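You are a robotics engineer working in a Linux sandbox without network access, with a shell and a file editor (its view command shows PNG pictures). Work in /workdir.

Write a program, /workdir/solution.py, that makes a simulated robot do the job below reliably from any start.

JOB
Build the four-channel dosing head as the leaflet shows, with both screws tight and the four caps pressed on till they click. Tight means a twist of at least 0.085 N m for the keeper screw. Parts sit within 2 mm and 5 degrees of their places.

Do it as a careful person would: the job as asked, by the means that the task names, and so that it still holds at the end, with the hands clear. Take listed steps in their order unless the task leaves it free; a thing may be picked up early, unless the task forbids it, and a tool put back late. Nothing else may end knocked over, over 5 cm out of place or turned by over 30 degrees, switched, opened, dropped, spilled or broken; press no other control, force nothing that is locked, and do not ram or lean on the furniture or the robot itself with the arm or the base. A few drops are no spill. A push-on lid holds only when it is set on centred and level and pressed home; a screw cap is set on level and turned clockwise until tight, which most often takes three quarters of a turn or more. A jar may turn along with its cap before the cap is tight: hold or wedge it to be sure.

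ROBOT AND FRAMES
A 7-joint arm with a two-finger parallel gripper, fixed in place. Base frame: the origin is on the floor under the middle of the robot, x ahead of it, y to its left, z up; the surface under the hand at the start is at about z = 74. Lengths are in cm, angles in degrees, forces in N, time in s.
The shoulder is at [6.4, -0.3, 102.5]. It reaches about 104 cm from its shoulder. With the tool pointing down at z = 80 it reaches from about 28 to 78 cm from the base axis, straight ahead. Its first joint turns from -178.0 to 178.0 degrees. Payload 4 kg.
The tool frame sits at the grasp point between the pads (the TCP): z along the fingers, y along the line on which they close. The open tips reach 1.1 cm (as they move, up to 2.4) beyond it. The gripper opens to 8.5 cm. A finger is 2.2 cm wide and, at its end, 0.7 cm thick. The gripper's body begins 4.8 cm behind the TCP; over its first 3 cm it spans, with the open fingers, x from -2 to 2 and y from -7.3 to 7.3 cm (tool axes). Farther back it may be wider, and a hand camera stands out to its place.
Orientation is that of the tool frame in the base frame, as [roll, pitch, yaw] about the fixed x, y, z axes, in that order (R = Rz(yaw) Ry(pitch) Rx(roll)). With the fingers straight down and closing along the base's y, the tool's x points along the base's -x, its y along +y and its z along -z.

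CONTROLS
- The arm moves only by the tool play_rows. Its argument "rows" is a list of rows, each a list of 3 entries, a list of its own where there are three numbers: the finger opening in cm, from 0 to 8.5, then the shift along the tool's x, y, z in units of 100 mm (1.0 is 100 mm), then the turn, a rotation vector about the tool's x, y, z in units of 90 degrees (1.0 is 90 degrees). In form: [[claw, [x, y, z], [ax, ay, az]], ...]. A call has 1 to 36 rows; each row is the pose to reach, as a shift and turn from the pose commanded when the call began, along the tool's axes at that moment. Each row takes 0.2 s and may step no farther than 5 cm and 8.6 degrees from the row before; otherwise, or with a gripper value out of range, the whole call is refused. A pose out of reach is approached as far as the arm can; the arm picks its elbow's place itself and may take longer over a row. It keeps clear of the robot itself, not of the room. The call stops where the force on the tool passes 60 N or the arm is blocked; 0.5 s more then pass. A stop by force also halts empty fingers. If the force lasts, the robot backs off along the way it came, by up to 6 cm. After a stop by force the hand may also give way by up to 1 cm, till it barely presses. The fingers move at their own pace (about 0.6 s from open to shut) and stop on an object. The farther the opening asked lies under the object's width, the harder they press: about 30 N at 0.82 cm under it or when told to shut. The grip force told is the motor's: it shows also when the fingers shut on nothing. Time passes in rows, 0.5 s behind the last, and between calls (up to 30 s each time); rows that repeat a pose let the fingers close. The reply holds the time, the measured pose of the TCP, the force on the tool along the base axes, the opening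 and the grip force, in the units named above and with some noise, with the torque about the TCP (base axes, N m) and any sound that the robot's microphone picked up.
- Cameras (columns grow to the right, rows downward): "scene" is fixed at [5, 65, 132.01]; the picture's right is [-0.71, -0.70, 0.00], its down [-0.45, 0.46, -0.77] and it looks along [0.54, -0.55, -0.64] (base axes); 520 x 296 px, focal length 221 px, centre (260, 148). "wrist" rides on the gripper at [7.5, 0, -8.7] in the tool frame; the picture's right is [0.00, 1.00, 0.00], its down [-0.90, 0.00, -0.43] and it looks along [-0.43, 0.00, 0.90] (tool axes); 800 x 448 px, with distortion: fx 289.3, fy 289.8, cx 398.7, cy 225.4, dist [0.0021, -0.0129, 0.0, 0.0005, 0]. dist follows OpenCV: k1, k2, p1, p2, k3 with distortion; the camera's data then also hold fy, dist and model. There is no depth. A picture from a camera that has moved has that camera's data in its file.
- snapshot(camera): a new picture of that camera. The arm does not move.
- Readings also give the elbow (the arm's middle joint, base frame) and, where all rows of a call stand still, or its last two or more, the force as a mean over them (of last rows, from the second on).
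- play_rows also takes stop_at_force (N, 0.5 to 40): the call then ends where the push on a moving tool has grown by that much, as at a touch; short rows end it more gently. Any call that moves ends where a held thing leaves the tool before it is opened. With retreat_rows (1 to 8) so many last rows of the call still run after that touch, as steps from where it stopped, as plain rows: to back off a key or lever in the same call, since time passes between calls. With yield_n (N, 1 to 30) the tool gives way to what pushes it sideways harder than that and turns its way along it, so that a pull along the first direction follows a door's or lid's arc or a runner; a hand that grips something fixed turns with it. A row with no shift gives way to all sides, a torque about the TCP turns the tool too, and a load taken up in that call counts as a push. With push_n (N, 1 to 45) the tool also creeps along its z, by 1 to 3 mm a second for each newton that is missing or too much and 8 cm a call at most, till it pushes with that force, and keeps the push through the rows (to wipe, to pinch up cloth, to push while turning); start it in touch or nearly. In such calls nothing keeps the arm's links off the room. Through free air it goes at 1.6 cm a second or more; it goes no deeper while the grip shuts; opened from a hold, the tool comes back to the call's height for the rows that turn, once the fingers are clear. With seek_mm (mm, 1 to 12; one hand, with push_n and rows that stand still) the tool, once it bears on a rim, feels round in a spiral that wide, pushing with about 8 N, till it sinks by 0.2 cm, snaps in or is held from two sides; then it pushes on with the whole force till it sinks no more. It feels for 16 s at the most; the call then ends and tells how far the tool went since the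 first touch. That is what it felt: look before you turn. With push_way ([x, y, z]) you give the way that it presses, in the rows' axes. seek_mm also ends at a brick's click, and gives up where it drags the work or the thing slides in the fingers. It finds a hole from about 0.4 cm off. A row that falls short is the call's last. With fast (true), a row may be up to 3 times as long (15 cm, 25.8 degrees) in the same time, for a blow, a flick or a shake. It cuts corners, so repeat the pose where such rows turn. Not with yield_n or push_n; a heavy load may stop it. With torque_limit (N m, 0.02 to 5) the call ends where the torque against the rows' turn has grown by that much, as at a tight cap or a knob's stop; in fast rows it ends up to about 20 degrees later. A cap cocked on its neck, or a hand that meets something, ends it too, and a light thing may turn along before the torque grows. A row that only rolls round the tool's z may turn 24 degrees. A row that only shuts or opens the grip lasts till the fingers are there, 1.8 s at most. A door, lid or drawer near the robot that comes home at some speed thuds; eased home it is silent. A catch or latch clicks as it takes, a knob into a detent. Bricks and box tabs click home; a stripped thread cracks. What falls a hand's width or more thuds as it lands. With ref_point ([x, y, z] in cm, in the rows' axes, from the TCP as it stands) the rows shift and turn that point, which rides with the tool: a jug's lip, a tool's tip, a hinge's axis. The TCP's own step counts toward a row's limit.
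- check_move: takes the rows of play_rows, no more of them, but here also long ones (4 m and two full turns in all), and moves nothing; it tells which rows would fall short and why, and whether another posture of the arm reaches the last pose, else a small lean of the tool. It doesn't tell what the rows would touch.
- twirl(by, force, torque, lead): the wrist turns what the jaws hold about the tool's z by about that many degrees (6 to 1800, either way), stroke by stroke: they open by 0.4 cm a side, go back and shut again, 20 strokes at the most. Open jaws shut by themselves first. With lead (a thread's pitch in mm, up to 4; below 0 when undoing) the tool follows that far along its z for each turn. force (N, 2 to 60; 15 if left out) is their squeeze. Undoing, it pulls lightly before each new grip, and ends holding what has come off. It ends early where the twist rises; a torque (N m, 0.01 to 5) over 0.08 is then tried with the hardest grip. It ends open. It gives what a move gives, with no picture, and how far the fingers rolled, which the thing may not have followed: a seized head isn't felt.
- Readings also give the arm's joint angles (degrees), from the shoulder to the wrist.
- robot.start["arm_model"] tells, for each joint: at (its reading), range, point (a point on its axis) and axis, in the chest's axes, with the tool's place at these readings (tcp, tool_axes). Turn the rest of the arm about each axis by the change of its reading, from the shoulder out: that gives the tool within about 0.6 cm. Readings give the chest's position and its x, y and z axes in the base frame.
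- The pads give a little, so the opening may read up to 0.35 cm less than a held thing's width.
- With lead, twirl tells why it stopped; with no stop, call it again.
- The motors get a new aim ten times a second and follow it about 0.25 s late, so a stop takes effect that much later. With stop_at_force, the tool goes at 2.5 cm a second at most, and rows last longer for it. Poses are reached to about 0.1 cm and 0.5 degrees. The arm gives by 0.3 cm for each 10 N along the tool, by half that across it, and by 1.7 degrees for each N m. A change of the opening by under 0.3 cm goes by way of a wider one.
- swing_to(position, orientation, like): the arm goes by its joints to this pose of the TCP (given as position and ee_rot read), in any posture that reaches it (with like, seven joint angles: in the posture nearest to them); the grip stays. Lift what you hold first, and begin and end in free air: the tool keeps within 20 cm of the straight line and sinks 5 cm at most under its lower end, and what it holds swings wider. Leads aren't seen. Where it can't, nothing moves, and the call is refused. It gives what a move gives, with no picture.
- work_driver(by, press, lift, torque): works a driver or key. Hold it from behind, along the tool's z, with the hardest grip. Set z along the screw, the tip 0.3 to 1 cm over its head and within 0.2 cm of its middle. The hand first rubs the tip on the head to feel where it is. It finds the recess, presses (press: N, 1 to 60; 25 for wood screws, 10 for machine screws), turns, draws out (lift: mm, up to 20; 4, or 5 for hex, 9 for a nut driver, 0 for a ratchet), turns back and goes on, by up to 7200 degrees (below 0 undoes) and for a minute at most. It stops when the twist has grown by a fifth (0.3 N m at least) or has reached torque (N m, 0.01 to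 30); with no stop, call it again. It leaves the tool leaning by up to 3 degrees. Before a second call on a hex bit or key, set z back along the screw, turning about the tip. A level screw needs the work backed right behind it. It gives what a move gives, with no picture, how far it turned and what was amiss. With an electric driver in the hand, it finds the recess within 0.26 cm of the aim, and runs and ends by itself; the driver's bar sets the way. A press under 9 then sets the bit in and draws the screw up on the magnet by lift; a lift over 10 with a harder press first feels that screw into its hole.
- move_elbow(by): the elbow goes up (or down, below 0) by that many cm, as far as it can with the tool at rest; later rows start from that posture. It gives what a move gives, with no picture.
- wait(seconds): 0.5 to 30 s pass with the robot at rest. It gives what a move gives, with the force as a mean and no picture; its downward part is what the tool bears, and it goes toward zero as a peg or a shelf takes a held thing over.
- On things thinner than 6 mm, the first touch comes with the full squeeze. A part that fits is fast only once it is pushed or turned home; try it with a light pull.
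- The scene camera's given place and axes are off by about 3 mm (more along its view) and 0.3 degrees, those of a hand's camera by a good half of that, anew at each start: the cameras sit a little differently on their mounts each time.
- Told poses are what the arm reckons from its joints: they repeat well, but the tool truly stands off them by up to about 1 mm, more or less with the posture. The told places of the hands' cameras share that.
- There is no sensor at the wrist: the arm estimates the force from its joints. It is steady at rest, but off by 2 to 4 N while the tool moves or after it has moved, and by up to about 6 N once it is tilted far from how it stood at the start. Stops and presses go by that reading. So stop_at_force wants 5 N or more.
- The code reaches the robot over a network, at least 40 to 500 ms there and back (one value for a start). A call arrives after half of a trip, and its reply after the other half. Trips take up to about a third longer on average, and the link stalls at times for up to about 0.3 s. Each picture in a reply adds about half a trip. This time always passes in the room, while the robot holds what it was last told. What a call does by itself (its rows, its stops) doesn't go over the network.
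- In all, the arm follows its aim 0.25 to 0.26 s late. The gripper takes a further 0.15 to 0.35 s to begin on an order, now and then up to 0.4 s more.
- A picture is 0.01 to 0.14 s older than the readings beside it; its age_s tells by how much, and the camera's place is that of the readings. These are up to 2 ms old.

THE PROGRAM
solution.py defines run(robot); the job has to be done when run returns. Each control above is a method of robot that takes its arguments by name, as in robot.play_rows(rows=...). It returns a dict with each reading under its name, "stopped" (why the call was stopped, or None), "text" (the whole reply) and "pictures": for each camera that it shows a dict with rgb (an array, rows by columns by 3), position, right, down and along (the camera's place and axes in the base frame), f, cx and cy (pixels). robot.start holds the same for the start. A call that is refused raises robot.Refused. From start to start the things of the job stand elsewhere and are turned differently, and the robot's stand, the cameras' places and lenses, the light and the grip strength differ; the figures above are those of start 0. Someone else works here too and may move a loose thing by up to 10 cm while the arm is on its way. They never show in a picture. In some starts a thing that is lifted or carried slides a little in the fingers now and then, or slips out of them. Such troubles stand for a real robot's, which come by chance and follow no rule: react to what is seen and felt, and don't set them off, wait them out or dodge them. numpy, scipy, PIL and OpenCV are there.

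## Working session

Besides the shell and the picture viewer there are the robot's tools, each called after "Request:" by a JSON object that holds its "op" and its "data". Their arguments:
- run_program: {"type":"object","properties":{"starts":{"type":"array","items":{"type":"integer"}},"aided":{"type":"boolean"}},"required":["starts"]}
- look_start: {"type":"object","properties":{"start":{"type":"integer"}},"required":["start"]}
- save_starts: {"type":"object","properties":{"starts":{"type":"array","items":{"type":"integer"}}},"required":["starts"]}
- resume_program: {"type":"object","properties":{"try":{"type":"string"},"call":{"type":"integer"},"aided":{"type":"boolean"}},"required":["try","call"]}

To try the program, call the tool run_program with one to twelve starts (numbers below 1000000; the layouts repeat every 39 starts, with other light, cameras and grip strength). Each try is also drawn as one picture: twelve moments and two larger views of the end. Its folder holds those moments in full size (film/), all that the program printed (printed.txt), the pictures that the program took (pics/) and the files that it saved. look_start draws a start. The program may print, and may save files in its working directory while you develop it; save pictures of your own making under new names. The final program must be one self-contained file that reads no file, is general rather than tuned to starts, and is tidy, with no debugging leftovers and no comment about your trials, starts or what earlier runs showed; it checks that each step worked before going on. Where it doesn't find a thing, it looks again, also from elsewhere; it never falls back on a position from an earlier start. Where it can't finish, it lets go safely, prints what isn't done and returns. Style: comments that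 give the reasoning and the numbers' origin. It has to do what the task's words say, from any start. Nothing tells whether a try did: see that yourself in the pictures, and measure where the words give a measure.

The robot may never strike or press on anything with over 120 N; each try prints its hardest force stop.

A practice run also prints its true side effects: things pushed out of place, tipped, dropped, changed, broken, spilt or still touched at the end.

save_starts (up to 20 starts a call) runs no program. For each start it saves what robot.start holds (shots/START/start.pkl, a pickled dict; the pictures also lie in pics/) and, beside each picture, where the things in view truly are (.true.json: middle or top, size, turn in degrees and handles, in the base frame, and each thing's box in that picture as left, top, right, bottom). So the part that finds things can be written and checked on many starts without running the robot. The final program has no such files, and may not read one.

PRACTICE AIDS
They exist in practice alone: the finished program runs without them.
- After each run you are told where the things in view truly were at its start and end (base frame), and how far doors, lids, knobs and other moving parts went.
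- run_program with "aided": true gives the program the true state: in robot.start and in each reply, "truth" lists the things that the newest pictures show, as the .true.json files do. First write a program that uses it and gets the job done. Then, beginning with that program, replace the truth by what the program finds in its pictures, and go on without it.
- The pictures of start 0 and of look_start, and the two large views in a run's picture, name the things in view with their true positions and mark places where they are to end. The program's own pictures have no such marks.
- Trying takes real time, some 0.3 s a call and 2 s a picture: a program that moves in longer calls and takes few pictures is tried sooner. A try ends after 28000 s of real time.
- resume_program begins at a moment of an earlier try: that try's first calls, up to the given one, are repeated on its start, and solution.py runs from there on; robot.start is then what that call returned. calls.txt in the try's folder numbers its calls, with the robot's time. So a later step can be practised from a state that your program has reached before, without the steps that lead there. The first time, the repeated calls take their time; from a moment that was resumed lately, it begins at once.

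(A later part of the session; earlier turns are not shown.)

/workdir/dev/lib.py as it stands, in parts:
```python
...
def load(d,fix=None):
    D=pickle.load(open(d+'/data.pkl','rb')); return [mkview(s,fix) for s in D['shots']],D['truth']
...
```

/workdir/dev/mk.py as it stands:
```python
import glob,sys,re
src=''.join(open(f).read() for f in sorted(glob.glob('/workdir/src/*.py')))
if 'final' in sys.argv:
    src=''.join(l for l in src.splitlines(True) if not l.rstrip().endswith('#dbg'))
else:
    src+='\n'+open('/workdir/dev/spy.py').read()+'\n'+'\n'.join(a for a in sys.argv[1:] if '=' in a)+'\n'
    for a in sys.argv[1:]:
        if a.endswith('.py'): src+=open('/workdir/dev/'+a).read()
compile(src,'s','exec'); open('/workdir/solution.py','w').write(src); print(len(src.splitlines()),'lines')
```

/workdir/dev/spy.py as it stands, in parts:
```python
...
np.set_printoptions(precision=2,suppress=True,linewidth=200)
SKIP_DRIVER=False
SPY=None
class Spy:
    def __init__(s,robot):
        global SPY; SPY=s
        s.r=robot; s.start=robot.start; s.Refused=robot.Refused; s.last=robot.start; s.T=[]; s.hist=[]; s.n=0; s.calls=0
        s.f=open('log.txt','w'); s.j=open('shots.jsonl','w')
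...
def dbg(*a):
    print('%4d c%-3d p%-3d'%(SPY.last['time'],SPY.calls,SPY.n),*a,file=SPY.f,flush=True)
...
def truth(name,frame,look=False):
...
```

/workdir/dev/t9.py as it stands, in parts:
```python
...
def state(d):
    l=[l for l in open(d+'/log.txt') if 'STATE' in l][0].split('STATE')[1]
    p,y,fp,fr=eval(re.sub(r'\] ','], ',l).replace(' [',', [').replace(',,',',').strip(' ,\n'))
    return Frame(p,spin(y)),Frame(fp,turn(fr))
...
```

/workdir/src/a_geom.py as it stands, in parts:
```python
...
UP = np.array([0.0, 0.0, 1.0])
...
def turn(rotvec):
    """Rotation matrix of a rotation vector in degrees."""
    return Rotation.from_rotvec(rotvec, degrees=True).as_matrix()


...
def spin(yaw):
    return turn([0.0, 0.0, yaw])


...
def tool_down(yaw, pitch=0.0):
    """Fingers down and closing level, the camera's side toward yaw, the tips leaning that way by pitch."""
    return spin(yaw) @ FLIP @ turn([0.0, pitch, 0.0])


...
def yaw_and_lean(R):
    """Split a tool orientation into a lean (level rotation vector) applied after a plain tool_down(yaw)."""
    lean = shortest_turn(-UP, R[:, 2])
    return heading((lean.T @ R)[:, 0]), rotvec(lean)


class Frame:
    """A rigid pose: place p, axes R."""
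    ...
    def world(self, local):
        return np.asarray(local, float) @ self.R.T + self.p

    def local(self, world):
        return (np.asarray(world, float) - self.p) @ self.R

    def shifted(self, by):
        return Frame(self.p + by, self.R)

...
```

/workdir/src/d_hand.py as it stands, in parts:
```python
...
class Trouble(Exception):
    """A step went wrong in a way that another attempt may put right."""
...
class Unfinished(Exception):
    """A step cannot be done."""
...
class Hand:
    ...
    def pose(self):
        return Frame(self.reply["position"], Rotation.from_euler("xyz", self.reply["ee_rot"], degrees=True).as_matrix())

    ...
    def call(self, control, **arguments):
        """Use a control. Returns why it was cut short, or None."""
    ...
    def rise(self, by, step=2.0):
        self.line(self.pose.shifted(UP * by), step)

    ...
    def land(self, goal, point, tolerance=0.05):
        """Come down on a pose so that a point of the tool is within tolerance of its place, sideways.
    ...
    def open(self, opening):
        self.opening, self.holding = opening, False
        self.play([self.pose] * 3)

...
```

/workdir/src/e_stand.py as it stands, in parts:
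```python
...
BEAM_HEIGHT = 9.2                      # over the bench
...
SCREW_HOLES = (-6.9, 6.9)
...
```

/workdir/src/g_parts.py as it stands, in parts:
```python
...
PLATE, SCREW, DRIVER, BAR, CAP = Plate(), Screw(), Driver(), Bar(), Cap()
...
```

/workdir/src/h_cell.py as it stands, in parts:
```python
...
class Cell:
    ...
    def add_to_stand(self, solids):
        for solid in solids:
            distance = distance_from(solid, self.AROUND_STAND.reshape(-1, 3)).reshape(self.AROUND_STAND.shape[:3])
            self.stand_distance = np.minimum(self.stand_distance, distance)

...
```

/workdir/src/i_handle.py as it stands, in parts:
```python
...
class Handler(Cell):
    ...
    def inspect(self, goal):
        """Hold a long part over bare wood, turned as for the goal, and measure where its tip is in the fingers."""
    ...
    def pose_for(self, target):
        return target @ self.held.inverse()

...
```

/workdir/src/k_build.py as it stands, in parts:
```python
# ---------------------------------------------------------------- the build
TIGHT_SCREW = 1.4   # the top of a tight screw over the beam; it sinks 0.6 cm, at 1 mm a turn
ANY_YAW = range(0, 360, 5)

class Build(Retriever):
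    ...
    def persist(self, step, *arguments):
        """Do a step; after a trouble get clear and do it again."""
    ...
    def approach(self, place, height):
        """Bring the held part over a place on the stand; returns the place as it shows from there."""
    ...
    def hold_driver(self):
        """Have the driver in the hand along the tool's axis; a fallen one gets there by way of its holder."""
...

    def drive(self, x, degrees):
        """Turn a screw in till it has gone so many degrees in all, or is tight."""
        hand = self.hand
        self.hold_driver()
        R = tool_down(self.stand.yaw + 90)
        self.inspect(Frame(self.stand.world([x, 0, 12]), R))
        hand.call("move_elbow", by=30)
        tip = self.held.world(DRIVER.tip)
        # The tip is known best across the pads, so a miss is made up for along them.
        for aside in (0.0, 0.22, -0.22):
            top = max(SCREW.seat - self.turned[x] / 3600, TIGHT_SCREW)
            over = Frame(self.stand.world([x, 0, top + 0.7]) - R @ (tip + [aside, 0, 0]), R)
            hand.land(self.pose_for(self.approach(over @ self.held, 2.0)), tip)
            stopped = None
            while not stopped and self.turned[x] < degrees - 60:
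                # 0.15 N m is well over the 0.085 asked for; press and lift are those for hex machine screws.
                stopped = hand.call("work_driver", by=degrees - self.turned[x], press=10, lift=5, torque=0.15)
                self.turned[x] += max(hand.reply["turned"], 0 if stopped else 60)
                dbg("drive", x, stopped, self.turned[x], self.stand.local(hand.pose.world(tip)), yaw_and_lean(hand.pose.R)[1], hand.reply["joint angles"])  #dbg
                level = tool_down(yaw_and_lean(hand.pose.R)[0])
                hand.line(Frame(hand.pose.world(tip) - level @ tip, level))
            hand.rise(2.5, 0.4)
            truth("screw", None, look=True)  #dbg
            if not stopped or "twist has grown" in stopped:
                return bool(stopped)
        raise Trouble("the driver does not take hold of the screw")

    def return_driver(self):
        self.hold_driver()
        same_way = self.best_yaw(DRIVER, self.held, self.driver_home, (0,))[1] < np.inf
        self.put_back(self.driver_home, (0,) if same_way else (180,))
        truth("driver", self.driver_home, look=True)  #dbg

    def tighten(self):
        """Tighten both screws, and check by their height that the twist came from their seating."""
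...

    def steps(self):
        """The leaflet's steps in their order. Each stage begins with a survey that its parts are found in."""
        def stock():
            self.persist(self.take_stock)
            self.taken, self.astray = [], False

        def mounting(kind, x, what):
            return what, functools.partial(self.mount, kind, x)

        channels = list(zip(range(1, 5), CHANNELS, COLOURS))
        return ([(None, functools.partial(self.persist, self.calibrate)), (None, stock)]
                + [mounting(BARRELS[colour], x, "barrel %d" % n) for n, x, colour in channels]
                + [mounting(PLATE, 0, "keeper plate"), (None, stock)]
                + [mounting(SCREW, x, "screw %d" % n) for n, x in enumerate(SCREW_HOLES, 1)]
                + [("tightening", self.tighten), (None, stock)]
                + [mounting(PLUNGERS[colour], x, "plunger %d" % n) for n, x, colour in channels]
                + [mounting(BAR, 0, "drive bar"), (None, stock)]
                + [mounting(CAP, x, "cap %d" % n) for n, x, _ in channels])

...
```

```bash
cd /workdir; cut -c1-260 runs/021_start0/log.txt
```

```text
  44 c14  p5   STATE [[45.002125882564414, 30.805341175368454, 83.27168314393266], -45.02246726203413, [-0.00723479435090546, 0.36887824704814776, -0.07248119703280054], [0.142121489611359, -0.10702828983624092, -0.12550369368606207]] 0.91 2.5250126725495647e-
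  78 c31  p13     > move_elbow out of reach, approached as far as the arm can: row 1
  78 c31  p13  == mount blue barrel -4.5
  78 c31  p13  grip (130, 7, 0.0) 6.3671406587832955
  87 c33  p14  above 1.0 [44.62 50.88 82.2 ] [0. 0. 0.] 
  90 c35  p15       TRUE-est [ 0.09  0.08 -0.12] top 82.1 tilt 0 vs 0.0 
  97 c39  p16  gripped 1.44 [0.12 0.   1.23] 0.15227817785797307 [0.7, -0.4, 2.9]
 100 c40  p16  yaw 310 0.2
 104 c42  p17  inspected 0.78 [-0.    0.   -0.21] [0.2 0.4 0. ]
 104 c42  p17       TRUE-est [0.07 0.04 0.16] top 87.7 tilt 0 vs 0.4 
 109 c44  p18  stand 0.99 [-0.01 -0.02  0.  ] -0.0
 120 c46  p18  down 4.13 True
 130 c47  p18     > play_rows the tool went since the first touch: [-0.12, -0.14, 0.01] / stopped in row 3: it sank and bears again, or is held from two sides; the commanded pose is now the measured one
 130 c47  p18  seek -0.2
 131 c48  p18  down -0.2 False
 145 c52  p18  pressed -0.0 [0.2, -1.2, 0.2] False 
 147 c54  p19       TRUE-est [ 0.02  0.15 -0.12] top 84.9 tilt 0 vs 0.0 
 147 c54  p19  == mount yellow barrel -1.5
 147 c54  p19  grip (310, 14, 0.0) 6.379512013591661
 155 c56  p20  above 1.0 [42.12 53.86 82.2 ] [0. 0. 0.] 
 157 c58  p21       TRUE-est [-0.03 -0.13 -0.12] top 82.1 tilt 0 vs 0.0 
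 164 c62  p22  gripped 1.44 [ 0.21 -0.    1.32] 0.21713622115409237 [1.0, -0.6, -1.3]
 167 c63  p22  yaw 205 0.23
 171 c65  p23  inspected 0.78 [ 0.    0.   -0.14] [-0.2 -0.   0. ]
 171 c65  p23       TRUE-est [-0.03 -0.05  0.12] top 87.7 tilt 1 vs 0.1 
 175 c67  p24  stand 0.95 [-0.04 -0.    0.  ] -0.05
 192 c70  p24  down -0.14 True
 205 c74  p24  pressed -0.02 [-0.2, 1.8, 0.4] False 
 207 c76  p25       TRUE-est [-0.05 -0.01 -0.12] top 84.9 tilt 0 vs 0.0 
 207 c76  p25  == mount yellow barrel 1.5
 207 c76  p25  grip (310, 7, 0.0) 0.9408117143173904
 213 c78  p26  above 1.0 [39.68 56.74 82.2 ] [0. 0. 0.] 
 215 c80  p27       TRUE-est [-0.01 -0.1  -0.12] top 82.1 tilt 0 vs 0.0 
 222 c84  p28  gripped 1.44 [0.15 0.   1.22] 0.08156635876994446 [0.7, -0.4, 1.1]
 225 c85  p28  yaw 205 0.24
 229 c87  p29  inspected 0.69 [ 0.   -0.   -0.02] [0.4 0.7 0. ]
 229 c87  p29       TRUE-est [-0.11 -0.03 -0.05] top 87.8 tilt 1 vs 0.9 
 233 c89  p30  stand 0.95 [-0.06  0.    0.  ] -0.04
 254 c94  p30  down -0.02 True
 267 c98  p30  pressed 0.0 [-0.3, 1.5, 1.2] False 
 269 c100 p31       TRUE-est [-0.01 -0.08 -0.12] top 84.9 tilt 0 vs 0.0 
 269 c100 p31  == mount blue barrel 4.5
 269 c100 p31  grip (130, 7, 0.0) 0.8664780093548465
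 277 c102 p32  above 1.0 [47.05 48.01 82.19] [0. 0. 0.] 
 279 c104 p33       TRUE-est [ 0.1   0.12 -0.12] top 82.1 tilt 0 vs 0.0 
 286 c108 p34  gripped 1.44 [0.21 0.   1.24] 0.18704863309315628 [-0.7, -0.5, 2.8]
 289 c109 p34  yaw 205 0.22
 296 c111 p35  inspected 0.89 [ 0.   -0.   -0.11] [-0.5  0.1 -0. ]
 296 c111 p35       TRUE-est [-0.05 -0.05  0.03] top 87.7 tilt 0 vs 0.5 
 300 c113 p36  stand 1.0 [-0.07 -0.    0.  ] -0.03
 317 c116 p36  down -0.07 True
 330 c120 p36  pressed -0.02 [-1.1, -1.3, 1.0] False 
 331 c122 p37       TRUE-est [-0.04 -0.07 -0.12] top 84.9 tilt 0 vs 0.0 
 331 c122 p37  == mount keeper plate 0
 331 c122 p37  grip (180, 0, 0.0) 0.2023881765323736
 343 c125 p38  above 0.99 [22.52 40.49 74.88] [ -0.1   0.8 -44.2] 
 345 c127 p39       TRUE-est [ 0.02  0.16 -0.07] top 74.6 tilt 0 vs 0.0 
 354 c131 p39  gripped 3.0 [-0.01  0.    1.77] None [1.0, 1.1, 0.4]
 356 c132 p39  yaw 180 0.18
 365 c135 p40  stand 0.93 [-0.01  0.02  0.  ] 0.02
 374 c138 p40  down 1.35 True
 377 c139 p40     > play_rows the tool went since the first touch: [-0.04, -0.01, -1.35] / stopped in row 3: it sank and bears again, or is held from two sides; the commanded pose is now the measured one
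 377 c139 p40  seek -0.02
 378 c140 p40  down -0.03 False
 391 c144 p40  pressed -0.03 [-2.3, -2.8, 0.6] False 
 393 c146 p41       TRUE-est [-0.07 -0.08 -0.07] top 84.1 tilt 0 vs 0.0 
 426 c163 p49     > move_elbow out of reach, approached as far as the arm can: row 1
 426 c163 p49  == mount screw -6.9
 426 c163 p49  grip (90, 0, 0.0) 0.09684922580218365
 434 c165 p50  above 1.0 [50.73 42.16 76.18] [0. 0. 0.] 
 437 c167 p51       TRUE-est [-0.05  0.06 -0.12] top 76.1 tilt 0 vs 0.0 
 444 c170 p51  gripped 0.96 [-0.05 -0.    1.63] None [-0.2, 0.3, 0.8]
 445 c171 p51  yaw 180 4.18
 452 c173 p52  stand 0.97 [-0.    0.01  0.  ] 0.1
 463 c176 p52  down 0.01 True
 475 c180 p52  pressed -0.0 [1.1, 0.9, 2.7] False 
 477 c182 p53       TRUE-est [-0.1  -0.08 -0.02] top 85.2 tilt 0 vs 0.0 
 477 c182 p53  == mount screw 6.9
 477 c182 p53  grip (60, 20, 0.0) 3.1444804523624703
 484 c184 p54  above 1.0 [63.29  4.23 76.17] [0. 0. 0.] 
 486 c186 p55       TRUE-est [ 0.01  0.09 -0.12] top 76.1 tilt 0 vs 0.0 
 492 c189 p55  gripped 0.96 [0.27 0.   1.77] None [-1.2, -0.8, 1.1]
 494 c190 p55  yaw 185 0.57
 500 c192 p56  stand 1.0 [-0.07  0.02  0.  ] -0.18
 508 c194 p56  down 0.05 True
 521 c198 p56  pressed 0.0 [0.8, 0.5, 2.1] False 
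 522 c200 p57       TRUE-est [-13.9   -0.07  -0.02] top 85.2 tilt 0 vs 0.0 BIG
 522 c200 p57  == driver
 522 c200 p57  grip (0, 0, 0.0) 0.040795270722339086
 528 c202 p58  above 0.91 [61.41 11.23 85.12] [ 0.   0.  41.7] 
 531 c204 p59       TRUE-est [ 0.05  0.07 -0.08] top 85.1 tilt 1 vs 0.0 
 539 c208 p60  gripped 1.8 [0.03 0.   0.17] -0.019534551424127255 [-2.1, 0.3, -0.5]
 545 c211 p61  inspected 1.0 [ 0.   -0.    0.03] [ 0.1 -1.   0. ]
 545 c211 p61       TRUE-est [-0.02  0.05 -0.09] top 90.7 tilt 1 vs 0.8 
 546 c212 p61     > move_elbow out of reach, approached as far as the arm can: row 1
 551 c214 p62  stand 0.64 [0.   0.03 0.  ] -0.17
 623 c216 p62  drive -6.9 None 514.0 [-6.93 -0.23  2.23] [ 0.51 -0.74  0.  ] [70.5, 31.0, 38.7, 86.1, -20.1, 69.0, -174.1]
 672 c218 p62  drive -6.9 None 925.0 [-6.87 -0.23  2.2 ] [ 0.76 -0.94  0.  ] [71.0, 30.9, 39.6, 86.6, -20.7, 68.7, -174.0]
 721 c220 p62  drive -6.9 None 1277.0 [-6.91 -0.14  1.96] [ 0.54 -0.72  0.  ] [67.2, 30.3, 33.3, 86.0, -17.4, 67.9, -174.2]
 766 c222 p62  drive -6.9 None 1498.0 [-6.9  -0.01  1.07] [ 1.17 -0.47  0.  ] [26.5, 32.4, -31.5, 85.4, 17.5, 66.0, -154.1]
 769 c225 p63       TRUE [('keeper screw', [40.0, 35.7, 83.5], [82.5, 84.6], -179.0, 0), ('keeper screw', [49.9, 26.0, 84.7], [83.6, 85.8], -134.0, 5)]
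 776 c227 p64  inspected 1.0 [ 0.   -0.    0.01] [-0.1  0.   0. ]
 776 c227 p64       TRUE-est [-0.09 -0.01 -0.17] top 96.7 tilt 2 vs 1.2 
 779 c228 p64     > move_elbow out of reach, approached as far as the arm can: row 1
 783 c230 p65  stand 0.7 [-0.04  0.05  0.  ] 0.28
 836 c232 p65     > work_driver stopped: the twist has grown
 836 c232 p65  drive 6.9 the twist has grown 393.0 [ 6.9  -0.11  1.52] [ 0.48 -0.65  0.  ] [26.3, 30.9, -6.7, 81.8, 3.7, 66.7, -169.9]
 839 c235 p66       TRUE [('keeper screw', [40.0, 35.7, 83.6], [82.5, 84.6], -177.0, 0), ('keeper screw', [49.8, 25.9, 84.1], [83.0, 85.1], -164.0, 0)]
 847 c237 p67  inspected 1.0 [-0.   -0.   -0.01] [0.1 0.5 0. ]
 847 c237 p67       TRUE-est [-0.05 -0.04 -0.07] top 96.7 tilt 0 vs 0.5 
 849 c238 p67     > move_elbow out of reach, approached as far as the arm can: row 1
 852 c240 p68  stand 0.93 [-0.01  0.09  0.  ] 0.2
 874 c242 p68     > work_driver stopped: the twist has grown
 874 c242 p68  drive -6.9 the twist has grown 1503.0 [-6.97 -0.04  0.99] [0.34 1.63 0.  ] [33.2, 31.8, -19.3, 83.2, 9.3, 67.5, -32.6]
 878 c245 p69       TRUE [('keeper screw', [40.0, 35.7, 83.6], [82.5, 84.6], 175.0, 0), ('keeper screw', [49.8, 25.9, 84.1], [83.0, 85.1], -163.0, 0)]
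 878 c245 p69  yaw 0 0.01
 883 c247 p70  inspected 1.0 [-0.    0.   -0.04] [-0.2  0.1 -0. ]
 883 c247 p70       TRUE-est [-0.05  0.06 -0.08] top 90.7 tilt 0 vs 0.5 
 901 c252 p70  down -0.06 False
 905 c255 p71       TRUE-est [-0.02 -0.   -0.13] top 85.0 tilt 0 vs 0.2 
 917 c258 p71  pressed 0.52 [0.0, -0.1, 1.6] False BIG
 930 c262 p71  pressed 0.01 [-0.3, -1.1, 2.0] False 
 964 c280 p79     > move_elbow out of reach, approached as far as the arm can: row 1
 964 c280 p79  leads [] 0
 964 c280 p79       ALL {((61.4, 11.2, 79.7), (74.4, 85.0), 42.0, 0)}
 994 c287 p82  examined 0.78 3 [61.53 11.26 85.07] [-0.  0.  1.]
 994 c287 p82       TRUE-est [0.15 0.04 0.02] top 85.0 tilt 0 vs 0.3 
 994 c287 p82  grip (0, 0, 0.0) 0.040256295900131266
1007 c289 p83  above 0.94 [61.54 11.27 85.14] [ 0.   0.  41.6] 
1009 c291 p84       TRUE-est [-0.14  0.05 -0.08] top 85.0 tilt 0 vs 0.0 
1018 c295 p85  gripped 1.8 [ 0.02 -0.    0.18] 0.03964008179455649 [-1.0, -0.3, 2.1]
1023 c298 p86  inspected 1.0 [-0.   -0.    0.03] [0.5 0.3 0. ]
1023 c298 p86       TRUE-est [-0.01 -0.01 -0.1 ] top 90.6 tilt 1 vs 0.3 
1025 c299 p86     > move_elbow out of reach, approached as far as the arm can: row 1
1029 c301 p87  stand 0.87 [-0.03  0.05  0.  ] 0.05
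1084 c304 p87     > work_driver stopped: the twist has grown
1084 c304 p87  drive 6.9 the twist has grown 705.0 [6.89 0.06 1.42] [-0.44  0.07  0.  ] [7.7, 37.7, -41.0, 79.4, 25.2, 72.4, -86.2]
1087 c307 p88       TRUE [('keeper screw', [49.8, 25.9, 84.0], [82.9, 85.0], -120.0, 0)]
1087 c307 p88  yaw 0 0.01
1093 c309 p89  inspected 1.0 [ 0.   -0.   -0.06] [-0.4  0.2  0. ]
1093 c309 p89       TRUE-est [-0.01  0.02  0.02] top 90.8 tilt 1 vs 0.9 
1109 c313 p89  down -0.05 False
1112 c316 p90       TRUE-est [ 0.04  0.07 -0.13] top 85.0 tilt 0 vs 0.2 
1124 c319 p90  pressed 0.45 [0.3, -0.8, 2.5] False BIG
1160 c337 p98     > move_elbow out of reach, approached as far as the arm can: row 1
1160 c337 p98  leads [] 0
1160 c337 p98       ALL {((61.4, 11.3, 79.7), (74.4, 85.0), 42.0, 0)}
1183 c343 p101 examined 0.8 3 [61.49 11.31 85.07] [ 0.01 -0.02  1.  ]
1183 c343 p101      TRUE-est [-0.01 -0.11  0.02] top 85.0 tilt 0 vs 1.3 
1183 c343 p101 grip (0, 0, 0.0) 0.040051433910091354
1194 c345 p102 above 0.93 [61.49 11.32 85.12] [ 0.   0.  41.7] 
1197 c347 p103      TRUE-est [-0.07  0.05 -0.08] top 85.0 tilt 0 vs 0.0 
1206 c351 p104 gripped 1.8 [-0.05  0.    0.2 ] 0.017574649659295796 [1.1, 2.0, 2.0]
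1211 c354 p105 inspected 1.0 [ 0. -0. -0.] [-0.2  0.3  0. ]
1211 c354 p105      TRUE-est [ 0.02  0.01 -0.03] top 90.6 tilt 1 vs 0.2 
1213 c355 p105    > move_elbow out of reach, approached as far as the arm can: row 1
1217 c357 p106 stand 0.92 [-0.03  0.01  0.  ] 0.12
1240 c360 p106    > work_driver stopped: the twist has grown
1240 c360 p106 drive 6.9 the twist has grown 710.0 [ 6.89 -0.01  1.4 ] [ 0.59 -0.26  0.  ] [24.1, 31.4, -9.8, 81.3, 5.1, 67.2, -19.5]
1243 c363 p107      TRUE [('keeper screw', [40.0, 35.7, 83.6], [82.5, 84.6], 175.0, 0), ('keeper screw', [49.8, 25.9, 84.0], [82.9, 85.0], -133.0, 0)]
1243 c363 p107 yaw 0 0.01
1248 c365 p108 inspected 1.0 [ 0.  0. -0.] [0.3 0.  0. ]
1248 c365 p108      TRUE-est [-0.02  0.03 -0.06] top 90.7 tilt 0 vs 0.1 
1264 c369 p108 down -0.04 False
1267 c372 p109      TRUE-est [-0.02 -0.   -0.13] top 85.0 tilt 0 vs 0.2 
1279 c375 p109 pressed 0.42 [-0.2, 0.0, 2.4] False BIG
1281 c376 p109 GAVE UP a screw will not tighten
```

```bash
cd /workdir; grep -l work_driver dev/*.py dev/src_v1/*.py; grep -h -B12 -A22 "work_driver" dev/src_v1/i_build.py | head -90; ls runs | head -30
```

```text
dev/e7.py
dev/e8.py
dev/src_v1/i_build.py
        dbg("tip", round(agree, 2), hand.pose.local(tip.p))  #dbg
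        return hand.pose.local(tip.p)

    def drive(self, x, tip, degrees):
        """Turn one screw in by so many degrees, or till it is tight. Returns whether it is tight."""
        hand = self.hand
        R = tool_down(self.stand.yaw + 90)
        top = SCREW.seat - self.turned[x] / 3600
        self.travel(Frame(self.stand.world([x, 0, top + 2.0]) - R @ tip, R))
        stand = self.check_stand(hand.look())
        hand.land(Frame(stand.world([x, 0, top + 0.55]) - R @ tip, R), tip)
        for _ in range(6):
            stopped = hand.call("work_driver", by=max(degrees - self.turned[x], 120), press=10, lift=5, torque=0.15)
            self.turned[x] += hand.reply["turned"]
            dbg("drive", x, stopped, self.turned[x], self.stand.local(hand.pose.world(tip)), hand.reply["joint angles"])  #dbg
            if stopped or self.turned[x] > degrees - 60:
                break
        hand.rise(2.0, 0.5)
        truth("screw", None, look=True)  #dbg
        return stopped

    def tighten(self):
        hand = self.hand
        dbg("== driver")  #dbg
        self.pick(DRIVER)
        home = hand.pose
        hand.line(home.shifted(-home.R[:, 0] * 1.2), 1.0)
        tip = self.driver_tip()
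        self.turned = dict.fromkeys(SCREW_HOLES, 0.0)
        first, second = SCREW_HOLES
        self.drive(first, tip, 1500)
        self.drive(second, tip, 7200)
        self.drive(first, tip, 7200)
        self.travel(home.shifted(-home.R[:, 0] * 1.2))
        tip2 = self.driver_tip()
002_start1
004_start0
005_start0
006_start0
007_start0
007_start23
008_start0
009_start0
010_start0
011_start0
012_start0
013_start0
014_start0
015_start0
016_start0
016_start1
016_start2
016_start3
016_start4
016_start5
017_start1
017_start11
017_start14
017_start17
017_start2
017_start20
017_start23
017_start28
017_start3
017_start33
```

```bash
cd /workdir; ls runs/021_start0 runs/021_start0/pics | head -30; sed -n 208,246p runs/021_start0/calls.txt | cut -c1-220; cat dev/crop.py dev/lib.py
```

```text
runs/021_start0:
calls.txt
film
film.png
log.txt
pics
printed.txt
shots.jsonl
solution.py

runs/021_start0/pics:
000_scene.json
000_scene.png
000_wrist.json
000_wrist.png
004_wrist.json
004_wrist.png
006_wrist.json
006_wrist.png
009_wrist.json
009_wrist.png
013_wrist.json
013_wrist.png
018_wrist.json
018_wrist.png
023_wrist.json
023_wrist.png
025_wrist.json
025_wrist.png
028_wrist.json
208 540.0 s snapshot
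209 542.0 s play_rows
210 545.2 s play_rows
211 545.4 s snapshot
212 546.6 s move_elbow
213 551.5 s play_rows
214 551.7 s snapshot
215 554.0 s play_rows
216 623.9 s work_driver
217 625.0 s play_rows
218 672.2 s work_driver
219 673.4 s play_rows
220 721.9 s work_driver
221 723.0 s play_rows
222 766.1 s work_driver
223 767.4 s play_rows
224 769.7 s play_rows
225 769.9 s snapshot
226 776.4 s play_rows
227 776.6 s snapshot
228 779.9 s move_elbow
229 783.7 s play_rows
230 783.9 s snapshot
231 786.1 s play_rows
232 836.3 s work_driver
233 837.4 s play_rows
234 839.7 s play_rows
235 839.9 s snapshot
236 847.6 s play_rows
237 847.8 s snapshot
238 849.6 s move_elbow
239 852.9 s play_rows
240 853.1 s snapshot
241 855.3 s play_rows
242 874.8 s work_driver
243 875.9 s play_rows
244 878.2 s play_rows
245 878.4 s snapshot
246 883.7 s play_rows
from lib import *
def shot(run,n):
    d=glob.glob('/workdir/runs/%s'%run)[0]
    s=[json.loads(l) for l in open(d+'/shots.jsonl')][n-1]
    f=sorted(glob.glob(d+'/pics/*_wrist.png'),key=lambda f:int(os.path.basename(f).split('_')[0]))[n][:-4]; pic=json.load(open(f+'.json')); pic['rgb']=cv2.imread(f+'.png')[:,:,::-1]
    s['pic']=pic; return s
if __name__=='__main__':
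    ims=[]; full='full' in sys.argv
    for a in sys.argv[1:]:
        if ':' not in a: continue
        run,ns=a.split(':')
        for n in ns.split(','):
            im=bgr(balanced(shot(run,int(n))['pic']['rgb'].astype(np.float32)))
            ims.append(im if full else cv2.resize(im[150:330,340:460],None,fx=2.5,fy=2.5,interpolation=cv2.INTER_CUBIC))
    cv2.imwrite('/workdir/v/a.png',tile(ims,2 if full else 5))
import sys,pickle,json,glob,time,os
for f in sorted(glob.glob('/workdir/src/*.py')): exec(compile(open(f).read(),f,'exec'))
np.set_printoptions(precision=2,suppress=True,linewidth=200)
def hpose(h): return Frame(h['position'],Rotation.from_euler('xyz',h['ee_rot'],degrees=True).as_matrix())
def mkview(s,fix=None):
    v=View(s['pic'],fix); v.hand=hpose(s['hand']); v.gap=s['hand']['finger_gap']
    v.hide([v.hand.world(c) for c in hand_solids(v.gap)]); return v
def load(d,fix=None):
    D=pickle.load(open(d+'/data.pkl','rb')); return [mkview(s,fix) for s in D['shots']],D['truth']
def bgr(a): return np.ascontiguousarray(np.clip(a,0,255).astype(np.uint8)[:,:,::-1])
def tile(ims,n):
    H=max(i.shape[0] for i in ims); W=max(i.shape[1] for i in ims)
    ims=[np.pad(i,((0,H-i.shape[0]),(0,W-i.shape[1]),(0,0))) for i in ims]+[np.zeros((H,W,3),np.uint8)]*(-len(ims)%n)
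    return np.vstack([np.hstack(ims[i:i+n]) for i in range(0,len(ims),n)])
def T(truth,name): return [t for t in truth if name in t['name']]
DIRS=sorted(glob.glob('/workdir/runs/017_*'),key=lambda d:int(d.split('start')[1]))
```

```bash
cd /workdir; cat dev/e7.py dev/e8.py | cut -c1-240; for r in 011 012 013 014 015; do echo == $r; grep -h -i -E "turned|driver|screw" runs/${r}_start0/printed.txt runs/${r}_start0/log.txt 2>/dev/null | cut -c1-260 | head -24; done
```

```text
def run(robot):
    h=begin(robot,4)
    p=vec(61.45,11.3,85.1); R=tool_down(42)
    h.travel(Frame(p+UP*7-R[:,0]*5,R),95); v=wv(h,'drv_look',FIX)
    HD=block(6,1.8,-2.2,0,.3,.3)
    f,q=fit([v],Frame(p,spin(42)),lambda v,f:[(silhouette(v,f,[HD]),greenness)],[.5,.5,0,0,0,3]); print(f.p,f.yaw,q)
    G=Frame(at_height(f.p,85.3),tool_down(f.yaw)); h.line(G.shifted(UP*3.5)); land(h,G,vec(0,0,1.5)); h.st('pre')
    h.grip(0); h.st('grip')
    h.line(G.shifted(UP*5),1); h.st('up'); tr(h.snap('drv_held'),'driver')
    tip=vec(0,0,85.3-74.35)
    for k,sx in enumerate((6.9,-6.9)):
        R=tool_down(S.yaw+90)
        goal=Frame(at_height(S.world([sx,0,0]),85.25+.5)-R@tip,R)
        h.travel(goal.shifted(UP*2),103); land(h,goal,tip,1); h.st('over'); tr(h.snap('drv_over%d'%k),'keeper screw','driver')
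        for j in range(3):
            r=h.do('work_driver',by=7200 if k else 720,press=10,lift=5,torque=0.15); h.st('worked'); print([x for x in r.keys() if x not in ('stopped','text','time','position','ee_rot','ft_force','torque','finger_gap','grip_force')] if j+k=
            tr(h.snap('drv_done%d_%d'%(k,j)),'keeper screw','driver','stand')
            if not k or r['stopped']: break
def run(robot):
    h=begin(robot,4)
    p=vec(61.45,11.3,85.1); R=tool_down(42)
    h.travel(Frame(p+UP*7-R[:,0]*5,R),95); v=wv(h,'drv_look',FIX)
    HD=block(6,1.8,-2.2,0,.3,.3)
    f,q=fit([v],Frame(p,spin(42)),lambda v,f:[(silhouette(v,f,[HD]),greenness)],[.5,.5,0,0,0,3]); print(f.p,f.yaw,q)
    G=Frame(at_height(f.p,85.3),tool_down(f.yaw)); h.line(G.shifted(UP*3.5)); land(h,G,vec(0,0,1.5)); h.st('pre')
    h.grip(0); h.st('grip')
    h.line(G.shifted(UP*5),1); h.line(G.shifted(UP*5-G.R[:,0]*1.2),1); h.st('up'); v=wv(h,'drv_held',FIX)
    tip=vec(0,0,85.3-74.35)
    T=h.pose@Frame(tip,FLIP)
    f,q=fit([v],T,lambda v,f:[(silhouette(v,f,[drum(.23,0,6)],[block(6,1.8,8.55,10.7)]),dark)],[.3,.3,0,0,0,0],(.3,.15,.1)); tip=h.pose.local(f.p); print('tip',tip,q)
    for k,sx in enumerate((6.9,-6.9)):
        R=tool_down(S.yaw+90)
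        goal=Frame(at_height(S.world([sx,0,0]),85.25+.5)-R@tip,R)
        h.travel(goal.shifted(UP*2),103); land(h,goal,tip,3); h.st('over'); tr(h.snap('drv_over%d'%k),'keeper screw','driver')
        for j in range(5):
            r=h.do('work_driver',by=7200,press=10,lift=5,torque=0.15); h.st('worked'); print(r['stopped'],r['joint angles'],h.pose.world(tip))
            tr(h.snap('drv_done%d_%d'%(k,j)),'keeper screw','plate')
            if r['stopped']: break
== 011
== 012
[('keeper screw', [50.7, 42.1, 80.1], [79.0, 81.2], 21.0, 2)]
[('keeper screw', [49.9, 25.8, 85.3], [84.2, 86.4], 21.0, 2)]
[('keeper screw', [49.8, 25.9, 84.2], [83.1, 85.2], 35.0, 0)]
[('keeper screw', [49.8, 25.9, 84.2], [83.1, 85.2], 35.0, 0)]
[('keeper screw', [63.3, 4.3, 80.1], [79.0, 81.2], -26.0, 3)]
[('keeper screw', [39.9, 35.8, 85.4], [84.3, 86.5], -26.0, 3)]
[('keeper screw', [40.0, 35.7, 84.2], [83.1, 85.2], -25.0, 0)]
turned t 295.2 [40.13, 35.57, 86.79] [179.8, -0.3, -59.7] F [-1.6, -5.6, 7.5] T [0.18, -0.14, 0.25] gap 0.96 30.3
[('keeper screw', [49.8, 25.9, 84.2], [83.1, 85.2], 35.0, 0), ('keeper screw', [40.0, 35.7, 84.2], [83.1, 85.2], -40.0, 0)]
== 013
[('keeper screw', [49.8, 25.9, 84.2], [83.1, 85.2], 35.0, 0), ('keeper screw', [40.0, 35.7, 84.2], [83.1, 85.2], -40.0, 0), ('green hex dr', [49.8, 25.8, 91.0], [85.6, 96.4], 45.0, 1)]
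   > turned: 0.0
['mean force', 'joint angles', 'elbow', 'chest position', 'chest axes', 'turned', 'truth', 'pictures'] the bit has found no recess [-3.1, 52.6, -74.7, 76.6, 49.4, 87.9, 93.0]
[('keeper screw', [49.8, 25.9, 84.1], [83.1, 85.2], -110.0, 0), ('keeper screw', [40.0, 35.7, 84.2], [83.1, 85.2], -40.0, 0), ('green hex dr', [50.1, 25.6, 90.5], [85.0, 95.9], 160.0, 3), ('head stand', [44.9, 30.8, 81.8], [74.0, 89.6], -45.0, 0)]
[('keeper screw', [49.8, 25.9, 84.1], [83.1, 85.2], -110.0, 0), ('keeper screw', [40.0, 35.7, 84.2], [83.1, 85.2], -40.0, 0)]
   > turned: 381.0
[('keeper screw', [49.8, 25.9, 84.1], [83.1, 85.2], -110.0, 0), ('keeper screw', [40.0, 35.7, 84.0], [82.9, 85.0], 40.0, 0)]
   > turned: 907.0
[('keeper screw', [49.8, 25.9, 84.1], [83.1, 85.2], -110.0, 0), ('keeper screw', [40.0, 35.7, 83.7], [82.7, 84.8], -126.0, 0)]
   > turned: 769.0
[('keeper screw', [49.8, 25.9, 84.1], [83.1, 85.2], -110.0, 0), ('keeper screw', [40.0, 35.7, 83.5], [82.5, 84.6], -162.0, 0), ('green hex dr', [39.9, 35.7, 89.5], [84.1, 94.9], -18.0, 1), ('head stand', [44.9, 30.8, 81.8], [74.0, 89.6], -45.0, 0)]
== 014
[('keeper screw', [49.8, 25.9, 84.2], [83.1, 85.2], 35.0, 0), ('keeper screw', [40.0, 35.7, 84.2], [83.1, 85.2], -40.0, 0), ('green hex dr', [49.7, 25.7, 91.1], [85.7, 96.5], 45.0, 1)]
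   > turned: 281.0
[('keeper plate', [44.8, 30.8, 83.8], [83.5, 84.1], -45.0, 0), ('keeper screw', [49.8, 25.9, 84.0], [83.0, 85.1], -78.0, 0), ('keeper screw', [40.0, 35.7, 84.2], [83.1, 85.2], -40.0, 0)]
   > turned: 776.0
[('keeper plate', [44.8, 30.8, 83.8], [83.5, 84.1], -45.0, 0), ('keeper screw', [49.8, 25.9, 83.8], [82.7, 84.8], 134.0, 0), ('keeper screw', [40.0, 35.7, 84.2], [83.1, 85.2], -40.0, 0)]
   > turned: 820.0
[('keeper plate', [44.9, 30.8, 84.0], [83.4, 84.6], -44.0, 2), ('keeper screw', [49.8, 25.9, 83.6], [82.5, 84.6], 25.0, 0), ('plate rest', [32.7, 21.7, 74.6], [74.0, 75.2], -27.0, 0), ('plate rest', [27.9, 45.6, 74.6], [74.0, 75.2], -45.0, 0)]
[('keeper screw', [49.8, 25.9, 83.6], [82.5, 84.6], 25.0, 0), ('keeper screw', [40.0, 35.7, 84.2], [83.1, 85.2], -40.0, 0)]
   > turned: 449.0
[('keeper plate', [45.0, 30.8, 83.9], [83.4, 84.5], -45.0, 2), ('keeper screw', [49.8, 25.9, 83.6], [82.5, 84.6], 27.0, 0), ('keeper screw', [40.0, 35.7, 84.0], [82.9, 85.0], 74.0, 0)]
   > turned: 549.0
[('keeper plate', [45.0, 30.8, 83.9], [83.4, 84.3], -45.0, 2), ('keeper screw', [49.8, 25.9, 83.6], [82.5, 84.6], 33.0, 0), ('keeper screw', [40.0, 35.7, 83.8], [82.8, 84.9], -118.0, 0), ('plate rest', [27.9, 45.6, 74.6], [74.0, 75.2], -45.0, 0), ('plate rest'
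== 015
```

```bash
cd /workdir/dev; python crop.py 021_start0:57,63,66,69,88,107 full
```

```text
(no output)
```

View /workdir/v/a.png

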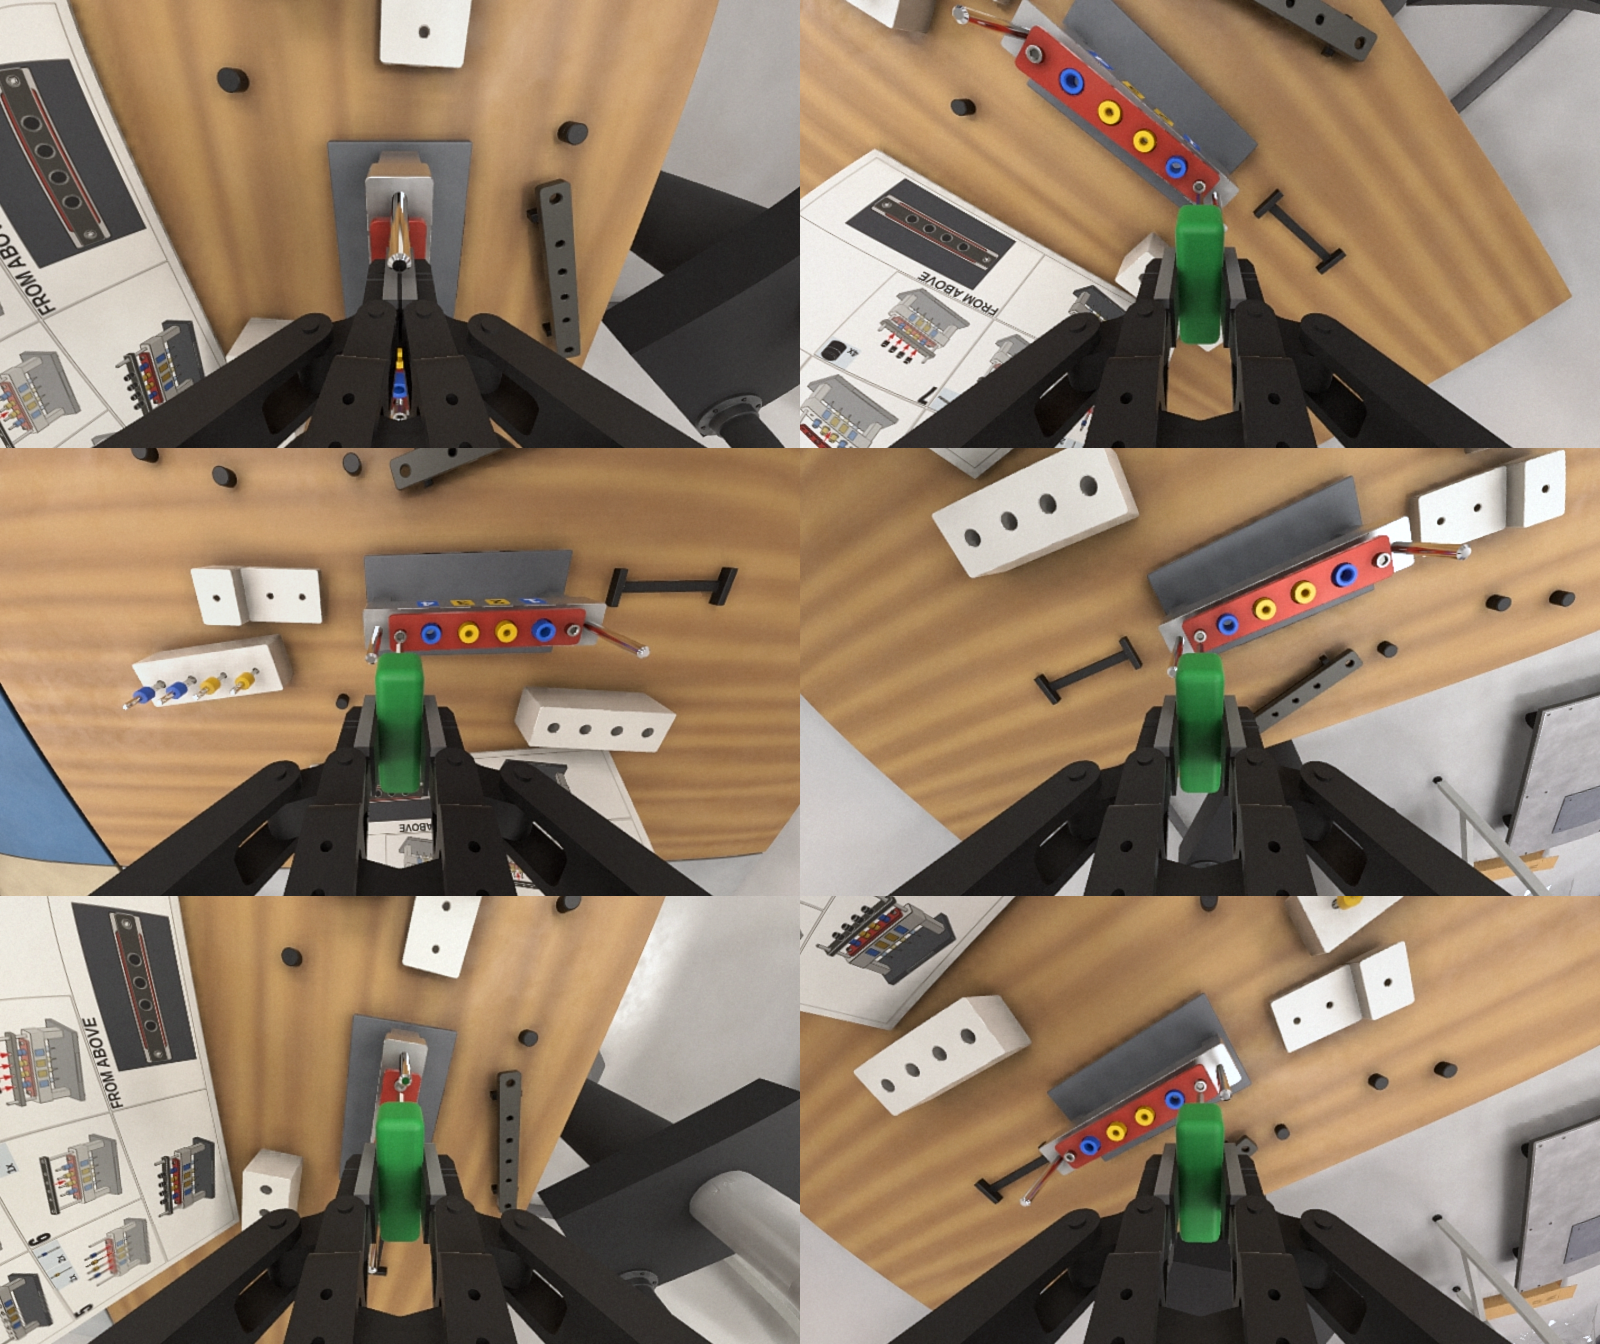

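```bash
cd /workdir; tail -n 14 runs/014_start0/printed.txt | cut -c1-330; python - <<'E'
import json
S=[json.loads(l) for l in open('runs/021_start0/shots.jsonl')]
for n in (57,63,65,66,68,69,87,88,106,107):
    print(n,[(t['name'][7:],t['centre'],t['foot_top_z'],t['tilt']) for t in S[n-1]['truth'] if 'keeper' in t['name']])
E
```

```text
the twist has grown [15.4, 33.9, -25.0, 81.1, 14.3, 68.0, -113.1] [49.90988274 25.81138977 84.18901406]
[('keeper plate', [44.9, 30.8, 84.0], [83.4, 84.6], -44.0, 2), ('keeper screw', [49.8, 25.9, 83.6], [82.5, 84.6], 25.0, 0), ('plate rest', [32.7, 21.7, 74.6], [74.0, 75.2], -27.0, 0), ('plate rest', [27.9, 45.6, 74.6], [74.0, 75.2], -45.0, 0)]
   land [[-0.03, -0.03, -0.07], [-0.01, -0.03, -0.0]] [-0.21  0.07  0.36]
over t 527.9 [40.0, 35.49, 96.7] [-179.9, -0.2, 44.6] F [-0.7, -1.1, 0.9] T [0.0, -0.31, 0.48] gap 1.8 29.6
[('keeper screw', [49.8, 25.9, 83.6], [82.5, 84.6], 25.0, 0), ('keeper screw', [40.0, 35.7, 84.2], [83.1, 85.2], -40.0, 0)]
   > turned: 449.0
worked t 596.0 [40.02, 35.68, 96.08] [-179.9, 0.3, -141.6] F [-1.4, 0.7, 0.4] T [-0.08, -0.31, 0.1] gap 1.8 29.7
None [66.6, 30.8, 32.6, 85.2, -17.0, 68.7, -173.2] [39.95817329 35.53496935 85.12923918]
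[('keeper plate', [45.0, 30.8, 83.9], [83.4, 84.5], -45.0, 2), ('keeper screw', [49.8, 25.9, 83.6], [82.5, 84.6], 27.0, 0), ('keeper screw', [40.0, 35.7, 84.0], [82.9, 85.0], 74.0, 0)]
   > turned: 549.0
   > stopped: the twist has grown
worked t 635.8 [40.06, 35.62, 95.42] [-180.0, 0.5, -89.9] F [1.4, 0.4, 0.2] T [0.03, 0.21, 0.15] gap 1.8 30.0
the twist has grown [38.7, 29.7, -11.5, 84.9, 5.9, 65.6, -140.9] [40.11631979 35.51978662 84.46870764]
[('keeper plate', [45.0, 30.8, 83.9], [83.4, 84.3], -45.0, 2), ('keeper screw', [49.8, 25.9, 83.6], [82.5, 84.6], 33.0, 0), ('keeper screw', [40.0, 35.7, 83.8], [82.8, 84.9], -118.0, 0), ('plate rest', [27.9, 45.6, 74.6], [74.0, 75.2], -45.0, 0), ('plate rest', [32.7, 21.7, 74.6], [74.0, 75.2], -27.0, 0)]
57 [('plate', [45.0, 30.9, 83.8], [83.5, 84.1], 0), ('screw', [40.0, 35.7, 84.2], [83.1, 85.2], 0)]
63 [('plate', [44.9, 30.8, 84.2], [83.3, 85.2], 5), ('screw', [40.0, 35.7, 83.5], [82.5, 84.6], 0), ('screw', [49.9, 26.0, 84.7], [83.6, 85.8], 5)]
65 [('plate', [44.9, 30.8, 84.2], [83.3, 85.2], 5), ('screw', [40.0, 35.7, 83.5], [82.5, 84.6], 0), ('screw', [49.9, 26.0, 84.7], [83.6, 85.8], 5)]
66 [('plate', [44.8, 30.8, 83.9], [83.3, 84.6], 2), ('screw', [40.0, 35.7, 83.6], [82.5, 84.6], 0), ('screw', [49.8, 25.9, 84.1], [83.0, 85.1], 0)]
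68 [('plate', [44.8, 30.8, 83.9], [83.3, 84.6], 2), ('screw', [40.0, 35.7, 83.6], [82.5, 84.6], 0), ('screw', [49.8, 25.9, 84.1], [83.0, 85.1], 0)]
69 [('plate', [44.8, 30.8, 83.9], [83.3, 84.6], 2), ('screw', [40.0, 35.7, 83.6], [82.5, 84.6], 0), ('screw', [49.8, 25.9, 84.1], [83.0, 85.1], 0)]
87 [('plate', [44.8, 30.8, 83.9], [83.3, 84.6], 2), ('screw', [40.0, 35.7, 83.5], [82.5, 84.6], 0), ('screw', [49.8, 25.9, 84.1], [83.0, 85.1], 0)]
88 [('plate', [44.8, 30.8, 83.9], [83.3, 84.5], 2), ('screw', [49.8, 25.9, 84.0], [82.9, 85.0], 0)]
106 [('plate', [44.8, 30.8, 83.9], [83.3, 84.5], 2), ('screw', [40.0, 35.7, 83.6], [82.5, 84.6], 0), ('screw', [49.8, 25.9, 84.0], [82.9, 85.0], 0)]
107 [('plate', [44.8, 30.8, 83.9], [83.3, 84.5], 2), ('screw', [40.0, 35.7, 83.6], [82.5, 84.6], 0), ('screw', [49.8, 25.9, 84.0], [82.9, 85.0], 0)]
```

```bash
cd /workdir; python - <<'E'
s=open('src/k_build.py').read()
a=s.index('    def drive(self'); b=s.index('    def return_driver')
s=s[:a]+'''    def drive(self, x, degrees):
        """Turn a screw by about so many degrees, or till it is tight. Returns how far it went."""
        hand = self.hand
        self.hold_driver()
        R = tool_down(self.stand.yaw + 90)
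        self.inspect(Frame(self.stand.world([x, 0, 12]), R))
        tip, done = self.held.world(DRIVER.tip), 0
        asides = [0.0, 0.22, -0.22]   # the tip is known best across the pads, so a miss is made up for along them
        while asides:
            hand.call("move_elbow", by=30)
            # From this height the tip is 0.4 to 1 cm over the head, however far the screw is in.
            over = Frame(self.stand.world([x, 0, SCREW.seat + 0.4]) - R @ (tip + [asides[0], 0, 0]), R)
            hand.land(self.pose_for(self.approach(over @ self.held, 2.0)), tip)
            # Press and lift are those for hex machine screws; undoing may take more twist than tightening did.
            stopped = hand.call("work_driver", by=degrees - done, press=10, lift=5, torque=TWIST if degrees > 0 else 3 * TWIST)
            done += np.copysign(max(abs(hand.reply["turned"]), 0 if stopped else 60), degrees)
            dbg("drive", x, stopped, hand.reply["turned"], done, self.stand.local(hand.pose.world(tip)), yaw_and_lean(hand.pose.R)[1], hand.reply["joint angles"])  #dbg
            hand.rise(3.0, 0.5)
            truth("keeper", None, look=True)  #dbg
            if "twist has grown" in (stopped or "") or abs(done) > abs(degrees) - 90:
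                return done
            asides = asides[bool(stopped):]
        raise Trouble("the driver does not take hold of the screw")

    def draw_down(self, x):
        """Turn a screw till it is tight; returns how far it went."""
        done = self.persist(self.drive, x, 3600)   # it has five or six turns to go
        if done > 3500:
            raise Unfinished("a screw turns without tightening")
        return done

'''+s[b:]
a=s.index('    def tighten(self'); b=s.index('    def steps')
s=s[:a]+'''    def tighten(self):
        """Tighten both screws evenly, and check by their height that the twist came from their seating.

        The plate rocks on the outer flanges: a screw drawn down by itself lifts the far end eight times as much,
        and the other screw then locks there. So the first is eased again till the second is down too."""
        dbg("== driver")  #dbg
        first, second = SCREW_HOLES
        self.persist(self.drive, second, 500)   # its thread now holds the far end down
        self.draw_down(first)
        for _ in range(3):
            self.persist(self.drive, first, -200)
            self.draw_down(second)
            self.draw_down(first)
            # Go over both again till one no longer moves.
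            for x in (second, first, second):
                if self.draw_down(x) < 45:
                    break
            self.persist(self.return_driver)
            proud = {x: self.persist(self.press, x, TIGHT_SCREW, 0.0, 6) for x in SCREW_HOLES}
            first, second = sorted(proud, key=proud.get)
            if proud[second] < 0.15:
                return
            self.astray = True
        raise Unfinished("a screw will not go down")

'''+s[b:]
s=s.replace('''TIGHT_SCREW = 1.4   # the top of a tight screw over the beam; it sinks 0.6 cm, at 1 mm a turn
''','''TIGHT_SCREW = 1.5   # the top of a screw's head over the beam, when it bears on the level plate
TWIST = 0.15        # N m, well over the 0.085 asked for
''').replace('''        self.turned = dict.fromkeys(SCREW_HOLES, 0.0)
''','')
open('src/k_build.py','w').write(s)
s=open('dev/spy.py').read()
s=s.replace("s.r=robot; s.start=robot.start;","robot.start.setdefault('arm_model',{'point':[[ARM_X,0,0]]}); s.r=robot; s.start=robot.start;").replace("SKIP_DRIVER=False","ARM_X=6.4")
open('dev/spy.py','w').write(s)
open('dev/res.py','w').write('''
def restore(robot,state,done):
    """A Build as it is after so many steps."""
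    b=Build(robot); steps=b.steps()
    b.stand=Frame(state[0],spin(state[1])); b.bench=b.stand.shifted(-UP*BEAM_HEIGHT); b.hand.fix=Frame(state[2],turn(state[3]))
    b.hand.opening=b.hand.gap
    k=[w for w,_ in steps].index(done)
    for w,f in steps[:k]:
        if getattr(f,'func',None)==b.mount:
            kind,x=f.args; solids=[s+[x,0,kind.seat] for s in kind.solids]; b.mounted+=solids; b.add_to_stand(solids)
    return b,[steps[1]]+steps[k:]
def run(robot):
    robot=Spy(robot)
    b,steps=restore(robot,STATE,FROM)
    try:
        for w,f in steps:
            f()
            if w==TILL: break
    except Unfinished as r: dbg("GAVE UP",r)
    b.persist(b.withdraw)
''')
E
cat > dev/state.sh <<'E'
grep -m1 STATE /workdir/runs/$1/log.txt | sed 's/.*STATE //; s/\]\] .*/]]/; s/ //g'
E
python -c "
import pickle;d=pickle.load(open('shots/0/start.pkl','rb'));print(d['arm_model']['point'][0])"
python dev/mk.py res.py "STATE=$(sh dev/state.sh 021_start0)" "FROM='tightening'" "TILL=''"
```

```text
[6.0, 0.0, -12.84]
2021 lines
```

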